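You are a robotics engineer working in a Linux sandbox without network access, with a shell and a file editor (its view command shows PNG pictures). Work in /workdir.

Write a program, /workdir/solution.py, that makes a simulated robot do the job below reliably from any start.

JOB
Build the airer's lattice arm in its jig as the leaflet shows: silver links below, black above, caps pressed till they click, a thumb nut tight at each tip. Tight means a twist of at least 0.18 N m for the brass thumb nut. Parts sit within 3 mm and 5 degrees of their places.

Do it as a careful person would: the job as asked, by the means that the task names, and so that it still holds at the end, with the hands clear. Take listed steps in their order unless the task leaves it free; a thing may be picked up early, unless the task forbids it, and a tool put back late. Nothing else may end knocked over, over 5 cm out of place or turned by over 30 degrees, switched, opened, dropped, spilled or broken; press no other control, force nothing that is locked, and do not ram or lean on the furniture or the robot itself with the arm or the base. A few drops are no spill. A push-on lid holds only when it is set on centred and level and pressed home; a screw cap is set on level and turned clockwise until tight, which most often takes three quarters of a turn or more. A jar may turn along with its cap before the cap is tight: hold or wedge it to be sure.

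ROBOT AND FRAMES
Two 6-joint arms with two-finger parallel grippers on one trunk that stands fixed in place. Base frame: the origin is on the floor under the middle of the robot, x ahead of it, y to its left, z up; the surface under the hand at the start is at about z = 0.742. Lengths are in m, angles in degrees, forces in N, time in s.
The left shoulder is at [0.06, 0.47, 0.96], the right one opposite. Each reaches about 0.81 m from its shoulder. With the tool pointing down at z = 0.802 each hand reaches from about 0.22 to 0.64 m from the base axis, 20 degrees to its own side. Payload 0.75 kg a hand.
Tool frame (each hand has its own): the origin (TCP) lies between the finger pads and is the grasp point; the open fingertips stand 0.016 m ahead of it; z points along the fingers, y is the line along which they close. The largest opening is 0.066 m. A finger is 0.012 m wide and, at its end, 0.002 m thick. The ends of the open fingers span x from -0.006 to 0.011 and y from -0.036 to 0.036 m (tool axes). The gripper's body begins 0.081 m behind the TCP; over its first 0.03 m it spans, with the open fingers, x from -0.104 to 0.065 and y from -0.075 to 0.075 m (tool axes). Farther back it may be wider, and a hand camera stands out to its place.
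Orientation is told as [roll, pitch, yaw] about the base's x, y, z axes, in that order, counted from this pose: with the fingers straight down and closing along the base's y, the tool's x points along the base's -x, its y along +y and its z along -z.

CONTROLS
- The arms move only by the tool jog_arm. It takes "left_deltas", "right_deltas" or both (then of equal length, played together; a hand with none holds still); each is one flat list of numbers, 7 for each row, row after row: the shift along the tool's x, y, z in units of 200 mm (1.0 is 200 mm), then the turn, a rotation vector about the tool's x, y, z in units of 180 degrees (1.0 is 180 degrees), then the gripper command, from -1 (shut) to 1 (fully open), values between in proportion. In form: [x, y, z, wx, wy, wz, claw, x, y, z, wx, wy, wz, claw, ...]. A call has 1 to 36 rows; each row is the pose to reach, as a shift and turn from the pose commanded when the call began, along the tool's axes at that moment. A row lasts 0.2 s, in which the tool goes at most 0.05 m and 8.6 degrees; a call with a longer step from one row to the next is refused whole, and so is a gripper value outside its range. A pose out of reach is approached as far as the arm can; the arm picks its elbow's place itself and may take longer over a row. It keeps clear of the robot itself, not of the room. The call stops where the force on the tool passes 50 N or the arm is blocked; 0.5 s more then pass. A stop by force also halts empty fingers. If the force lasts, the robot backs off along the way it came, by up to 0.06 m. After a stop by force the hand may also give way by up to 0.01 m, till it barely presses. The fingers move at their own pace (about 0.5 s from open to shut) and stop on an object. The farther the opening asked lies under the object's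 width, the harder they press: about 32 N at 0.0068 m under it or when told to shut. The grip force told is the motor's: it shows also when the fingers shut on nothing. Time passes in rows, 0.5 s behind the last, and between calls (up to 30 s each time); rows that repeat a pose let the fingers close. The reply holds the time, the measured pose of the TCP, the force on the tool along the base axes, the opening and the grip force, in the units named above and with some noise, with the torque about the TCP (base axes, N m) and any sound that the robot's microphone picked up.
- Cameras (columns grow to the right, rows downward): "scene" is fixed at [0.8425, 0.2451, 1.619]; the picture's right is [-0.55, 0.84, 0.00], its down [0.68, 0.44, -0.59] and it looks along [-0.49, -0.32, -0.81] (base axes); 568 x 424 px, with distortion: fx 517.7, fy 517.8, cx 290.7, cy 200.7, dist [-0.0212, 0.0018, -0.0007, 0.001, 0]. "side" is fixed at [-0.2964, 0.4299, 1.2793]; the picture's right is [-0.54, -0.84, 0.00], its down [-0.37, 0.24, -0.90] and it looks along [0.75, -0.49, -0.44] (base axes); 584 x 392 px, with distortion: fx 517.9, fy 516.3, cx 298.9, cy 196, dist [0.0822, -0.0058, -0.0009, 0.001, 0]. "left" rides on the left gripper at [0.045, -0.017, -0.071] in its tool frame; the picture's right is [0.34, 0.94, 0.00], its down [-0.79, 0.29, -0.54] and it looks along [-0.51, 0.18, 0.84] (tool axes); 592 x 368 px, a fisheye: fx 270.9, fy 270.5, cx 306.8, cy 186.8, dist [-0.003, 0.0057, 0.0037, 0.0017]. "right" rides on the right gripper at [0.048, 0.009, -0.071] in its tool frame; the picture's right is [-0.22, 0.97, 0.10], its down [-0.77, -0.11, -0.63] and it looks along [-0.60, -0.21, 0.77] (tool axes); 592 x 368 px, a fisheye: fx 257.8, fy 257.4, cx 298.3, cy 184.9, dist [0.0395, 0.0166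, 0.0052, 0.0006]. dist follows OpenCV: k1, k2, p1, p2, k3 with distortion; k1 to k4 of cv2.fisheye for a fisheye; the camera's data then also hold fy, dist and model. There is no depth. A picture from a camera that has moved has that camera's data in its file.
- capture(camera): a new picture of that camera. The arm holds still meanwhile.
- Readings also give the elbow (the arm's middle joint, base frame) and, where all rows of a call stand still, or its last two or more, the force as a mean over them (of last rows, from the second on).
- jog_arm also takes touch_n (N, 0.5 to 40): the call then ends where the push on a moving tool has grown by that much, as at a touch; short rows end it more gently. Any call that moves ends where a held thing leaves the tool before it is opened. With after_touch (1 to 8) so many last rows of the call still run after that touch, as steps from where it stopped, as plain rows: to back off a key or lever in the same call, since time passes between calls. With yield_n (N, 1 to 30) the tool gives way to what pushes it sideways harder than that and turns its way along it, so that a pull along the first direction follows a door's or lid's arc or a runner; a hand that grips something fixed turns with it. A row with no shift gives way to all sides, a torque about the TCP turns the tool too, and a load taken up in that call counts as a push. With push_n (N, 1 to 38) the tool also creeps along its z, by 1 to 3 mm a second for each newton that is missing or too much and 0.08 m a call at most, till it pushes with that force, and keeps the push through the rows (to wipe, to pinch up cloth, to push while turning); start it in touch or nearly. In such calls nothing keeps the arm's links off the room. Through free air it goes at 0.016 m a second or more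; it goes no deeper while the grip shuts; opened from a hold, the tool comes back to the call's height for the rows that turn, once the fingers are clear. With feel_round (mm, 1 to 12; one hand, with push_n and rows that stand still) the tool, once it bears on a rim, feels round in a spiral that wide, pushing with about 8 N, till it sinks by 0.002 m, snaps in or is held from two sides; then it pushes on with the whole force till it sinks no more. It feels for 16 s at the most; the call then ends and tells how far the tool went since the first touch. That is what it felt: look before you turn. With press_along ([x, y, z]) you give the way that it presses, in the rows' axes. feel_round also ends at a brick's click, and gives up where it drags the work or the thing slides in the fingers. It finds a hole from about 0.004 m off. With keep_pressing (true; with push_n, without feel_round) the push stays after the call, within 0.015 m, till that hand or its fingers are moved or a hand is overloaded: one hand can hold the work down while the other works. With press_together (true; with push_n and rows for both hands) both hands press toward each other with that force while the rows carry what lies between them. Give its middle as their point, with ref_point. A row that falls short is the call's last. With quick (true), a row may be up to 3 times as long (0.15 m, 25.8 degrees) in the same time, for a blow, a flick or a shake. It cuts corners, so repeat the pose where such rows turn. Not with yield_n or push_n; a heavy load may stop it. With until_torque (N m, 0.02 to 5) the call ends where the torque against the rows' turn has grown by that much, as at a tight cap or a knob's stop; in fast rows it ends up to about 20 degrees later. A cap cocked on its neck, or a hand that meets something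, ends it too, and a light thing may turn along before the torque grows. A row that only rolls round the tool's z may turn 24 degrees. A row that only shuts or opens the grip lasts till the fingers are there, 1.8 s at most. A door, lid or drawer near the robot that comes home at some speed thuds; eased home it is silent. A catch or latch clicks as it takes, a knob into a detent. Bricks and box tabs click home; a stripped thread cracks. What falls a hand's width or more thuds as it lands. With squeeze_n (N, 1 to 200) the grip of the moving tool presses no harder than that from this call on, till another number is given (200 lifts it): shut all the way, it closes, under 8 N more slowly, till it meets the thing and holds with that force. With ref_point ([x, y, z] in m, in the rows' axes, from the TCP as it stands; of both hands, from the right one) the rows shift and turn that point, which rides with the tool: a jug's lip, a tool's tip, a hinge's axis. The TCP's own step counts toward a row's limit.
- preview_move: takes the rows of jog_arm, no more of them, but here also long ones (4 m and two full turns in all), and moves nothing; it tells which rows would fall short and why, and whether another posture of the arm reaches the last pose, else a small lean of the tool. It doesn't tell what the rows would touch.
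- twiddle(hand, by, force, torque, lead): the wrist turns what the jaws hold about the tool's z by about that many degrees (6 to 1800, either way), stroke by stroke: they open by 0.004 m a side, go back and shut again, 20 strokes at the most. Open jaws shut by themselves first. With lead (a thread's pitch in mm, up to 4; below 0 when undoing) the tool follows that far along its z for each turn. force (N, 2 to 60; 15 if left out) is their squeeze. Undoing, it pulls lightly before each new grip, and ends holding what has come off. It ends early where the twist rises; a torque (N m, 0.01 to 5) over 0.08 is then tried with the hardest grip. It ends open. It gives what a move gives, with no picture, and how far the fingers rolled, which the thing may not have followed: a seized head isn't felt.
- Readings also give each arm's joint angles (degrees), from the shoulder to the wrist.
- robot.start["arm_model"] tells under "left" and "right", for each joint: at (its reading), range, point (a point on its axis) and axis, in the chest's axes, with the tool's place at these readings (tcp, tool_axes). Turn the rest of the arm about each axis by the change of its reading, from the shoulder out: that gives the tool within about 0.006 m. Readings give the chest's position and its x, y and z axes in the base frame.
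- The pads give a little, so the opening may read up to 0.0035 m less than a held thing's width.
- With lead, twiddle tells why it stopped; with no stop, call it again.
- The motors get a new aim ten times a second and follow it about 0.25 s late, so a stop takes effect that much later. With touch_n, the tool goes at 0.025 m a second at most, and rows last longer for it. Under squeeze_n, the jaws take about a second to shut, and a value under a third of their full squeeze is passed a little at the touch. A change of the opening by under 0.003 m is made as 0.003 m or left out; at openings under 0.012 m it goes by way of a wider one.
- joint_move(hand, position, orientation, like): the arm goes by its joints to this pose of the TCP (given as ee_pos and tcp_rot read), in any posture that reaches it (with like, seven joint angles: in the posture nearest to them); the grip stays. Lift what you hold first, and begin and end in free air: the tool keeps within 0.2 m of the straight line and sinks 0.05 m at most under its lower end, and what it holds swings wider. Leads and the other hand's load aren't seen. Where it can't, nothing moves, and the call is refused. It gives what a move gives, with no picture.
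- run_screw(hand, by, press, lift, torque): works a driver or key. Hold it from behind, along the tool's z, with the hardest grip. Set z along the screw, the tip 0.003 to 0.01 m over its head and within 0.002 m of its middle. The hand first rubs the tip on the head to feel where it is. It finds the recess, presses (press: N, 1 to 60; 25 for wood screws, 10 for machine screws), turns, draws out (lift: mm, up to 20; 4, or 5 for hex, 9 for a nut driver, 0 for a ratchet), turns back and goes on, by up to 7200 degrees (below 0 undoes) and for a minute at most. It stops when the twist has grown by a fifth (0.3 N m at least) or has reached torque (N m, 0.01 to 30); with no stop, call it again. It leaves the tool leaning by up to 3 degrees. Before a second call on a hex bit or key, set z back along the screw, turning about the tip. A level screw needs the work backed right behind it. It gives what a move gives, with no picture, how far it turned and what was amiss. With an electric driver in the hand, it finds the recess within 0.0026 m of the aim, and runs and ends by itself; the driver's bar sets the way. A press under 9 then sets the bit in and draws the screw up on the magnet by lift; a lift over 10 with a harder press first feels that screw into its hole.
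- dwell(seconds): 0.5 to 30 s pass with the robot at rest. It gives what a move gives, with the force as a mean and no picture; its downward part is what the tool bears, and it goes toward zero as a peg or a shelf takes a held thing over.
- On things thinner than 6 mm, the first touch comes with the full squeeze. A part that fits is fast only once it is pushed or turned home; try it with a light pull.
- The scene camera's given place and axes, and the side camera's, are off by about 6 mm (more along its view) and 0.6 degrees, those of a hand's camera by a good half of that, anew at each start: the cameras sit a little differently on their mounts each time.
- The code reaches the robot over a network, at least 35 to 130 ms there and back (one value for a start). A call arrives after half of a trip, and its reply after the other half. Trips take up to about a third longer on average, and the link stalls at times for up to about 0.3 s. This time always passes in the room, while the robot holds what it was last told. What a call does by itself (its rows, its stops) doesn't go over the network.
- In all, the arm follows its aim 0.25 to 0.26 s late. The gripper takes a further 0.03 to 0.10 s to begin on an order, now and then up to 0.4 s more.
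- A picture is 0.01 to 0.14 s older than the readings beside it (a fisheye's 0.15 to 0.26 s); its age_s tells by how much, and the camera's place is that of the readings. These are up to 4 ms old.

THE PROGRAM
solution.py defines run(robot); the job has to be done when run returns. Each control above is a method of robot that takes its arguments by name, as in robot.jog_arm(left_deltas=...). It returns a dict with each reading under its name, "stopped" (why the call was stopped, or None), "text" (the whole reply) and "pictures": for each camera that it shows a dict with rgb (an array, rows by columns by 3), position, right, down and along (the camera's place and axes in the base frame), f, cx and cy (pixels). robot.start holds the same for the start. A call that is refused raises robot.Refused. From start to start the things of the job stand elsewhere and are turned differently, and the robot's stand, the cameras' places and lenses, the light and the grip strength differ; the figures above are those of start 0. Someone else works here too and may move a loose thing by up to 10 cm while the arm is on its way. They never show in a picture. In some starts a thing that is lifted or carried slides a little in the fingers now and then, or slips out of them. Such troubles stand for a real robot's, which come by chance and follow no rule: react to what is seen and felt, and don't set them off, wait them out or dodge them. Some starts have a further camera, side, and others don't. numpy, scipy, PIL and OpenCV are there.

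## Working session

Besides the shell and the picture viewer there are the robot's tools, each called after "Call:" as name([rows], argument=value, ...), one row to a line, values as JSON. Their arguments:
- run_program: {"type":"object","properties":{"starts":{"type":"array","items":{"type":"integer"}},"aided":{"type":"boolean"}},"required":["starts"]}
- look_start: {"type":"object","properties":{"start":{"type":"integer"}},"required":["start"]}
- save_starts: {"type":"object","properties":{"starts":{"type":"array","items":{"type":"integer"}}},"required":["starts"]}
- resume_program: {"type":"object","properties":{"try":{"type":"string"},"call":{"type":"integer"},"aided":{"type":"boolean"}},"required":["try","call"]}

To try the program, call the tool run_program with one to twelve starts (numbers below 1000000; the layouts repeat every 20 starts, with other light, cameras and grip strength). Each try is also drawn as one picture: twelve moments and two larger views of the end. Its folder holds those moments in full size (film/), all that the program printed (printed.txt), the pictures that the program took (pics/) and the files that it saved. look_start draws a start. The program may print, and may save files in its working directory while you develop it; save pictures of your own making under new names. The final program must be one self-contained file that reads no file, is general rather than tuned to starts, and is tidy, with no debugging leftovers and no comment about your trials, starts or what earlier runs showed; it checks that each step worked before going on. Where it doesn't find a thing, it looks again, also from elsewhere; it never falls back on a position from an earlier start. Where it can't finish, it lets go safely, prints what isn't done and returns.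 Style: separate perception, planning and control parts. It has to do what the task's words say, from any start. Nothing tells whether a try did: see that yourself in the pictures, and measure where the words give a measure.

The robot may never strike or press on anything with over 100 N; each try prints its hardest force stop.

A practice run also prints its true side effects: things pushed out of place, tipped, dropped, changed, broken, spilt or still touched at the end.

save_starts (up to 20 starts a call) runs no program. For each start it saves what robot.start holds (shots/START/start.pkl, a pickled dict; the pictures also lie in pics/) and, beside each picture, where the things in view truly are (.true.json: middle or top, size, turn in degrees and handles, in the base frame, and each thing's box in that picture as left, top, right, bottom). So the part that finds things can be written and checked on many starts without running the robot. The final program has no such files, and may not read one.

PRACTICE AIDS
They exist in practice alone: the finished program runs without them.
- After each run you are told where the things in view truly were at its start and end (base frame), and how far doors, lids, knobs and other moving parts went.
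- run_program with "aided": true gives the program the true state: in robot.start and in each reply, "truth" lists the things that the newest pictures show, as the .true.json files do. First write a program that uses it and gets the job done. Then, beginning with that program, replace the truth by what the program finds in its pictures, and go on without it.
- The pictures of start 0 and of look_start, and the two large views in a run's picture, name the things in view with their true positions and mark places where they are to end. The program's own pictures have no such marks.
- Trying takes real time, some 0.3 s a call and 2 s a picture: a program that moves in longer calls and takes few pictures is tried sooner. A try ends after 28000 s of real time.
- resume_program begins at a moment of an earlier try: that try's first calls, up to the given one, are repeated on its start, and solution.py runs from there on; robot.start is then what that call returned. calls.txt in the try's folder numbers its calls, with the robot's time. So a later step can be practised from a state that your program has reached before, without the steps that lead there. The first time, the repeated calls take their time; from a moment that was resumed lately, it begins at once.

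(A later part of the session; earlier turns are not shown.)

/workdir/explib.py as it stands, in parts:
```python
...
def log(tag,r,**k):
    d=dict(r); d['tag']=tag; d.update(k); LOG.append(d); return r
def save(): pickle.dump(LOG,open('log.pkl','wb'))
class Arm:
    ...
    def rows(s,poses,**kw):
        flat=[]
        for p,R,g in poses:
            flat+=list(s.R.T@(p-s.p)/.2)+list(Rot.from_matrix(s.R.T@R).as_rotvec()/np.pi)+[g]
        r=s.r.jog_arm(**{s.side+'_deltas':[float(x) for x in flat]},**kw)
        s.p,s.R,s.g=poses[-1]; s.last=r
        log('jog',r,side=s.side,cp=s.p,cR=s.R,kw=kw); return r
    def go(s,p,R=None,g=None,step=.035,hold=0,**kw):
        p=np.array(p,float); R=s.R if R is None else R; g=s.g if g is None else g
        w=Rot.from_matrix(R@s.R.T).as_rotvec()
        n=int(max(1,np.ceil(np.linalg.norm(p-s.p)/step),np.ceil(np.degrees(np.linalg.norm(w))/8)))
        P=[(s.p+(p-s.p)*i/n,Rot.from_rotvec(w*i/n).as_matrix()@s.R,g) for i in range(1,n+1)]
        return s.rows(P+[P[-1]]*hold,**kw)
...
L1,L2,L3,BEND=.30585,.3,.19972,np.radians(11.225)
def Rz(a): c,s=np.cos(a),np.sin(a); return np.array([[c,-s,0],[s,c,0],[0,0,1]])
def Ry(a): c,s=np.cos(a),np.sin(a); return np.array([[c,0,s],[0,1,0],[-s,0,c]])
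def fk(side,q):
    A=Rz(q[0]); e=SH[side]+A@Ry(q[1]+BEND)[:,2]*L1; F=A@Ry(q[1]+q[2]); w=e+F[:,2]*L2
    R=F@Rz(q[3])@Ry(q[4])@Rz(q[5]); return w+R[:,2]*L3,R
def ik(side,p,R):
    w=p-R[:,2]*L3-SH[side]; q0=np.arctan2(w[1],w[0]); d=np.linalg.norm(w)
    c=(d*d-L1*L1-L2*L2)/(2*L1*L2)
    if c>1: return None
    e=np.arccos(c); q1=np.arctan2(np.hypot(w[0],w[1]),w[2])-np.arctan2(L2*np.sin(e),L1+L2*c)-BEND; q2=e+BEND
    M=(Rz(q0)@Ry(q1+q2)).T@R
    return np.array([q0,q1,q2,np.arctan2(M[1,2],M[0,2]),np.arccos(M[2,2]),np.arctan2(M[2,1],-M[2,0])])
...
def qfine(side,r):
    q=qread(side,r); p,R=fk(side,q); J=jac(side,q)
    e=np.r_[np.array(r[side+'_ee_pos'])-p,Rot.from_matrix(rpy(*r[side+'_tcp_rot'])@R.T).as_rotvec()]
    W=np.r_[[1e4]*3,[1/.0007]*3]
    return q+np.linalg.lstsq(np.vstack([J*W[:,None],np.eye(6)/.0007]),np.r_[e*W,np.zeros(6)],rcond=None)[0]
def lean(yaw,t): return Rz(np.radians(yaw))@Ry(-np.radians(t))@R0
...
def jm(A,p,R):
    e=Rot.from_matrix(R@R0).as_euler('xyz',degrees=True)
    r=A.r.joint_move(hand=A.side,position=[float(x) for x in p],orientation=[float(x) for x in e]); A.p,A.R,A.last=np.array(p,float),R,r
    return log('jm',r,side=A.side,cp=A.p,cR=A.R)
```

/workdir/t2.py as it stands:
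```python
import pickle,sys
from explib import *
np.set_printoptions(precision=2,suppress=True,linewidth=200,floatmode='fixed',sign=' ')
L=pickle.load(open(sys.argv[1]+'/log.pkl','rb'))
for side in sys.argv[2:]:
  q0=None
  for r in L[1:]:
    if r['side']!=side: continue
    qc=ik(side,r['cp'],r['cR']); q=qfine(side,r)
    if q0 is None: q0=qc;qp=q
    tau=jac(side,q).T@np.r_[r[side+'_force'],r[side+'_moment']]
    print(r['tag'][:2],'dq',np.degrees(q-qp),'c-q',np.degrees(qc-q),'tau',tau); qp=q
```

View /workdir/v/a.png

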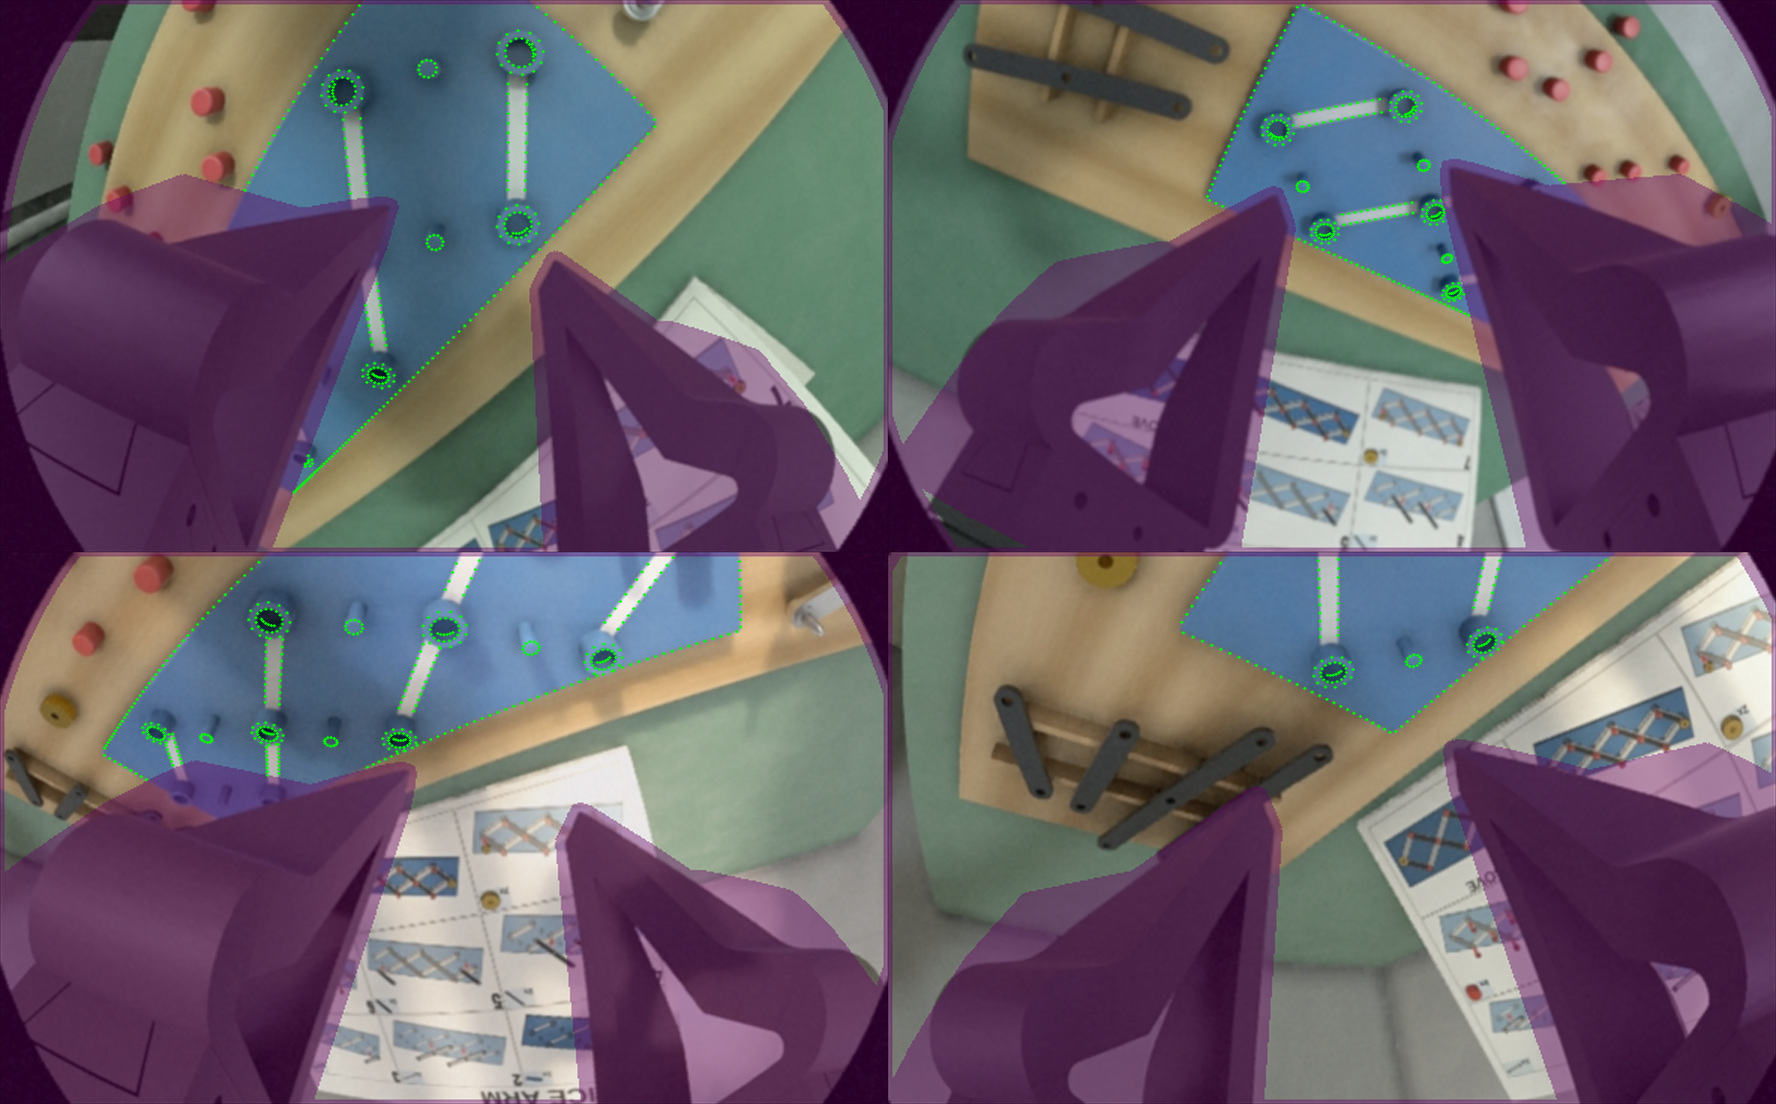

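```bash
cd /workdir; cat > t7.py <<'E'
from explib import *
def G(q):
    u=np.sin(q[1]+BEND); f=np.sin(q[1]+q[2]); F=Ry(q[1]+q[2]); A=F@Rz(q[3]); t=(A@Ry(q[4]))[:,2]
    m=np.cross(t,[0,0,-1.])
    return np.array([0,.6*u+.4*f+.08*t[0]-.8,f+.2*t[0]-.9,m@F[:,2],m@A[:,1],0])
for st in(0,1,12):
  for side in('left','right'):
    L=[r for r in pickle.load(open(f'runs/006_start{st}/log.pkl','rb')) if r['tag'] in('jog','jm') and r['side']==side]; D=[]
    for a,b in zip(L,L[1:]):
        qc=ik(side,b['cp'],b['cR']); q=qfine(side,b); w=Rot.from_matrix(a['cR']@b['cR'].T).as_rotvec()
        qb=ik(side,b['cp']+.35*(a['cp']-b['cp']),Rot.from_rotvec(w*.35).as_matrix()@b['cR'])
        if qb is not None: D.append((np.degrees(qc-qb),G(q),np.degrees(qc-q)))
    D=np.array(D)
    for sg in(1,-1):
        o=f'{st} {side[0]} {sg:+d}'
        for j in range(6):
            m=sg*D[:,0,j]>[.5,1.5,1,.5,.5,.5][j]; A=np.c_[np.ones(m.sum()),D[m,1,j]]; c=np.linalg.lstsq(A,D[m,2,j],rcond=None)[0]
            o+=' | %5.2f %5.2f sd%.2f'%(*c,(A@c-D[m,2,j]).std())
        print(o)
E
python3 t7.py
cat > e5.py <<'E'
def run(robot):
    log('start',robot.start); side='left'; A=Arm(robot,side); jm(A,[.46,.06,.86],lean(-45,20))
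    q0=ik(side,A.p,A.R)
    for k in range(12): A.go(A.p)
    for k in range(1,36): A.go(*fk(side,q0+np.radians(k*.06)*np.array([.7,1,-1,1,1,1])))
    for k in range(6): A.go(A.p)
    q1=ik(side,A.p,A.R); rng=np.random.default_rng(0)
    for k in range(25):
        q=q1+np.radians(rng.uniform(-.5,.5,6)); amp=np.radians([.45,0,1.1,.8,.9,.8])
        A.rows([(*fk(side,q+amp*(-1)**i*(1-i/13)),1) for i in range(14)])
    save()
E
cat explib.py e5.py > solution.py
```

```text
0 l +1 |  0.14  0.00 sd0.11 | -0.04 -2.15 sd0.19 |  0.22 -1.67 sd0.35 |  0.19 -0.84 sd0.11 |  0.16  0.03 sd0.20 |  0.33  0.00 sd0.26
0 l -1 | -0.15  0.00 sd0.07 | -2.83 -2.39 sd0.17 | -0.81 -0.50 sd0.30 | -0.19 -0.69 sd0.18 | -0.04 -1.16 sd0.18 | -0.26  0.00 sd0.20
0 r +1 |  0.15  0.00 sd0.09 | -0.25 -0.76 sd0.21 |  0.04 -1.24 sd0.30 |  0.13 -0.61 sd0.15 |  0.28  1.14 sd0.24 |  0.26  0.00 sd0.24
0 r -1 | -0.14  0.00 sd0.14 | -2.36 -1.20 sd0.21 | -0.79 -3.21 sd0.35 | -0.19  0.00 sd0.16 | -0.23  0.15 sd0.13 | -0.17  0.00 sd0.28
1 l +1 |  0.13  0.00 sd0.07 | -0.21 -0.50 sd0.47 |  0.56 -5.34 sd0.23 |  0.15 -0.30 sd0.09 |  0.25  0.63 sd0.45 |  0.16  0.00 sd0.17
1 l -1 | -0.15  0.00 sd0.09 | -2.67 -2.65 sd0.07 | -0.78 -3.84 sd0.78 | -0.10 -0.57 sd0.16 | -0.46  1.32 sd0.20 | -0.18  0.00 sd0.12
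1 r +1 |  0.14  0.00 sd0.10 | -0.17 -2.51 sd0.24 |  0.32 -2.16 sd0.18 |  0.15 -0.59 sd0.17 |  0.29 -0.06 sd0.31 |  0.21  0.00 sd0.20
1 r -1 | -0.17  0.00 sd0.08 | -2.74 -1.95 sd0.01 | -1.72  8.66 sd0.50 |  0.01 -0.70 sd0.06 | -0.04 -1.19 sd0.17 | -0.23  0.00 sd0.17
12 l +1 |  0.18  0.00 sd0.07 | -0.21 -1.76 sd0.17 |  0.14  0.67 sd0.13 |  0.04 -1.31 sd0.13 |  0.18 -0.68 sd0.17 |  0.20  0.00 sd0.20
12 l -1 | -0.19  0.00 sd0.07 | -2.62 -2.03 sd0.07 | -1.00  1.61 sd0.28 | -0.17 -0.54 sd0.14 | -0.12 -0.09 sd0.20 | -0.23  0.00 sd0.18
12 r +1 |  0.15  0.00 sd0.05 | -0.13 -2.29 sd0.12 |  0.06 -0.41 sd0.24 |  0.12 -0.30 sd0.10 |  0.23  0.67 sd0.22 |  0.20  0.00 sd0.18
12 r -1 | -0.17  0.00 sd0.05 | -2.51 -1.86 sd0.15 | -1.46  4.90 sd0.26 | -0.06 -0.37 sd0.07 | -0.15 -0.11 sd0.22 | -0.17  0.00 sd0.17
```

Call:
run_program(starts=[0], aided=true)

```text
start 0: the program ran to its end; ended at 130 s after 79 calls; force stops 0; side effects: none; picture: runs/007_start0/film.png
truly, at the start (base frame, m): long silver link middle [0.459, 0.272, 0.773], turned 99.0 degrees; long silver link middle [0.427, 0.278, 0.773], turned 100.0 degrees; short silver link middle [0.371, 0.268, 0.775], turned 57.0 degrees; short silver link middle [0.318, 0.274, 0.775], turned -93.0 degrees; long black link middle [0.49, -0.329, 0.769], turned 99.0 degrees; long black link middle [0.441, -0.324, 0.769], turned 92.0 degrees; short black link middle [0.396, -0.327, 0.769], turned -69.0 degrees; short black link middle [0.346, -0.329, 0.769], turned -104.0 degrees; red pivot cap middle [0.305, 0.079, 0.759], turned -165.0 degrees; red pivot cap middle [0.272, -0.043, 0.748], turned 62.0 degrees; red pivot cap middle [0.309, -0.052, 0.759], turned -50.0 degrees; red pivot cap middle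 [0.323, -0.123, 0.759], turned -29.0 degrees; red pivot cap middle [0.342, 0.038, 0.759], turned 68.0 degrees; red pivot cap middle [0.366, 0.012, 0.759], turned 56.0 degrees; brass thumb nut middle [0.29, 0.167, 0.759], turned 177.0 degrees; red pivot cap middle [0.344, -0.064, 0.759], turned -175.0 degrees
truly, at the end (base frame, m): long silver link middle [0.459, 0.272, 0.773], turned 99.0 degrees; long silver link middle [0.427, 0.278, 0.773], turned 100.0 degrees; short silver link middle [0.371, 0.268, 0.775], turned 57.0 degrees; short silver link middle [0.318, 0.274, 0.775], turned -93.0 degrees; long black link middle [0.49, -0.329, 0.769], turned 99.0 degrees; long black link middle [0.441, -0.324, 0.769], turned 92.0 degrees; short black link middle [0.396, -0.327, 0.769], turned -69.0 degrees; short black link middle [0.346, -0.329, 0.769], turned -104.0 degrees; red pivot cap middle [0.305, 0.079, 0.759], turned -165.0 degrees; red pivot cap middle [0.272, -0.043, 0.748], turned 62.0 degrees; red pivot cap middle [0.309, -0.052, 0.759], turned -50.0 degrees; red pivot cap middle [0.323, -0.123, 0.759], turned -29.0 degrees; red pivot cap middle [0.342, 0.038, 0.759], turned 68.0 degrees; red pivot cap middle [0.366, 0.012, 0.759], turned 56.0 degrees; brass thumb nut middle [0.29, 0.167, 0.759], turned 177.0 degrees; red pivot cap middle [0.344, -0.064, 0.759], turned -175.0 degrees
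```

```bash
cd /workdir; python3 t2.py $(ls -d runs/*start0|tail -1) left | sed 's/ tau.*//; s/^jo dq//; s/c-q//; s/0\.0//g; s/0\.//g; s/  */ /g'
```

```text
jm dq [ 0 0 0 0 0 0] [ 4 -29 13 30 -59 0]
 [ 4 7 -0 1 -0 1] [-0 -36 14 29 -59 -1]
 [ 0 0 0 0 0 0] [-0 -36 14 29 -59 -1]
 [ 0 0 0 0 0 0] [-0 -36 14 29 -59 -1]
 [ 0 0 0 0 0 0] [-0 -36 14 29 -59 -1]
 [ 0 0 0 0 0 0] [-0 -36 14 29 -59 -1]
 [ 0 0 0 0 0 0] [-0 -36 14 29 -59 -1]
 [ 0 0 0 0 0 0] [-0 -36 14 29 -59 -1]
 [ 0 0 0 0 0 0] [-0 -36 14 29 -59 -1]
 [ 0 0 0 0 0 0] [-0 -36 14 29 -59 -1]
 [ 0 0 0 0 0 0] [-0 -36 14 29 -59 -1]
 [ 0 0 0 0 0 0] [-0 -36 14 29 -59 -1]
 [ 0 0 0 0 0 0] [-0 -36 14 29 -59 -1]
 [-1 0 18 -0 -20 -0] [ 5 -31 -10 36 -32 6]
 [-0 7 3 -0 2 -0] [ 10 -32 -19 42 -28 12]
 [ 1 12 -1 34 -1 -2] [ 13 -38 -24 14 -21 19]
 [ 0 2 0 0 -1 -0] [ 17 -34 -30 20 -14 25]
 [ 0 6 -2 36 2 -3] [ 21 -34 -35 -10 -10 34]
 [ 8 20 3 1 -0 4] [ 17 -48 -43 -4 -4 36]
 [ 7 1 0 1 -0 -2] [ 15 -43 -49 1 2 44]
 [ 8 -0 0 -2 -0 9] [ 11 -37 -55 9 8 41]
 [ 1 13 -0 12 12 50] [ 15 -44 -61 3 2 -3]
 [-0 1 -3 -0 6 0] [ 19 -39 -64 9 3 3]
 [ 16 14 -14 -4 -1 19] [ 7 -47 -56 19 10 -10]
 [ 10 -1 3 2 1 9] [ 1 -40 -64 23 15 -13]
 [ 0 0 0 0 0 0] [ 6 -34 -70 29 21 -7]
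 [ 4 6 -8 31 23 1] [ 6 -34 -69 3 5 -2]
 [ 4 12 -11 -0 2 2] [ 7 -41 -64 10 8 2]
 [ 2 1 0 1 -1 1] [ 8 -35 -70 15 15 7]
 [ 18 12 -9 -2 -1 9] [-5 -42 -67 23 22 4]
 [ 1 4 -6 0 2 0] [-2 -40 -67 29 26 9]
 [-0 7 -4 25 28 1] [ 2 -41 -69 10 5 14]
 [ 5 5 -17 7 18 0] [ 1 -39 -58 9 -7 19]
 [ 0 0 0 0 0 0] [ 5 -33 -64 15 -1 25]
 [ 12 1 -3 0 1 30] [-3 -28 -67 20 5 1]
 [ 3 -1 1 1 -6 21] [-1 -22 -74 26 17 -13]
 [ 0 19 0 20 15 -2] [ 2 -34 -80 12 8 -6]
 [ 1 1 -1 0 -0 0] [ 6 -29 -85 17 14 -0]
 [ 4 18 -36 1 21 2] [ 6 -41 -56 22 -2 4]
 [ 2 0 -0 1 -0 1] [ 8 -35 -61 28 4 9]
 [ 7 11 -2 -1 -1 -1] [ 5 -40 -66 34 11 16]
 [ 11 -2 2 3 1 9] [-2 -32 -73 38 16 13]
 [ 2 26 -36 3 41 50] [ 1 -52 -43 41 -19 -31]
 [ 7 1 -1 15 -1 -2] [-2 -47 -49 32 -12 -23]
 [-0 0 0 11 -0 1] [ 2 -41 -55 27 -6 -18]
 [ 3 -1 2 -0 1 -3] [ 4 -34 -62 34 -1 -9]
 [ 0 0 0 0 0 0] [ 8 -28 -68 40 5 -3]
 [ 18 12 -1 -0 -1 14] [-6 -34 -73 46 13 -11]
 [-0 -1 -2 40 -0 -3] [-6 -33 -71 6 13 -7]
 [-1 -0 0 1 -0 4] [-6 -33 -72 5 13 -12]
 [ 0 0 0 0 0 0] [-6 -33 -72 5 13 -12]
 [ 0 0 0 0 0 0] [-6 -33 -72 5 13 -12]
 [ 0 0 0 0 0 0] [-6 -33 -72 5 13 -12]
 [ 0 0 0 0 0 0] [-6 -33 -72 5 13 -12]
 [ 15 -3 -75 -35 52 49] [-6 -54 -42 -8 -7 -19]
 [ 0 41 50 93 19 -88] [-10 -49 -42 -10 -26 -22]
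 [ 20 -2 52 -75 -25 54] [-5 -1.17 -75 -10 3 -22]
 [-40 1 -86 -25 -25 12] [-21 -79 -59 10 9 -24]
 [ 34 3 49 80 17 1] [-23 -86 -11 16 -7 -24]
 [-14 -1 -45 19 -18 -83] [-2 -84 -52 -29 -5 25]
 [-7 3 79 -67 12 34] [-15 -38 -52 2 -12 -9]
 [ 8 0 -63 68 -46 38] [-12 -93 -42 -13 -1 -17]
 [-52 1 43 -89 62 -67] [-12 -45 -46 11 2 -6]
 [ 18 -3 -37 69 -55 4] [-5 -1.10 -42 -2 -7 -11]
 [ 12 -2 -29 -41 10 93] [-9 -1.04 -49 18 -10 -42]
 [-22 9 55 -29 17 -20] [-7 -39 -77 -1 5 4]
 [ 33 16 -21 40 -5 32] [-16 -53 -43 -9 10 -21]
 [ 40 -3 11 10 6 -32] [-6 -1.00 -28 -12 -6 -10]
 [-47 0 -9 30 -31 0] [-12 -73 -24 2 -16 -16]
 [ 46 -1 -39 1 80 29] [-6 -49 -55 -7 -10 -22]
 [-73 12 63 7 -69 -98] [-11 -60 -30 -17 9 4]
 [ 68 -3 -65 -55 40 1.11] [-13 -62 -27 9 -34 -37]
 [-81 2 69 -36 -12 -1.21] [-9 -83 -62 -6 5 -8]
 [ 61 1 9 6 30 -11] [ 2 -1.06 -39 -8 -12 8]
 [-39 2 -2 69 -73 20] [-0 -1.17 -34 -27 3 5]
 [ 69 -4 -1.03 -51 56 61] [-15 -1.33 -15 -3 -21 -25]
 [-20 2 31 23 -2 -7] [-3 -1.02 -29 -14 4 -11]
 [ 14 -0 45 14 -13 -51] [-3 -1.20 -48 -9 20 -7]
 [-44 4 -64 13 -41 85] [-14 -70 -35 1 17 -24]
```

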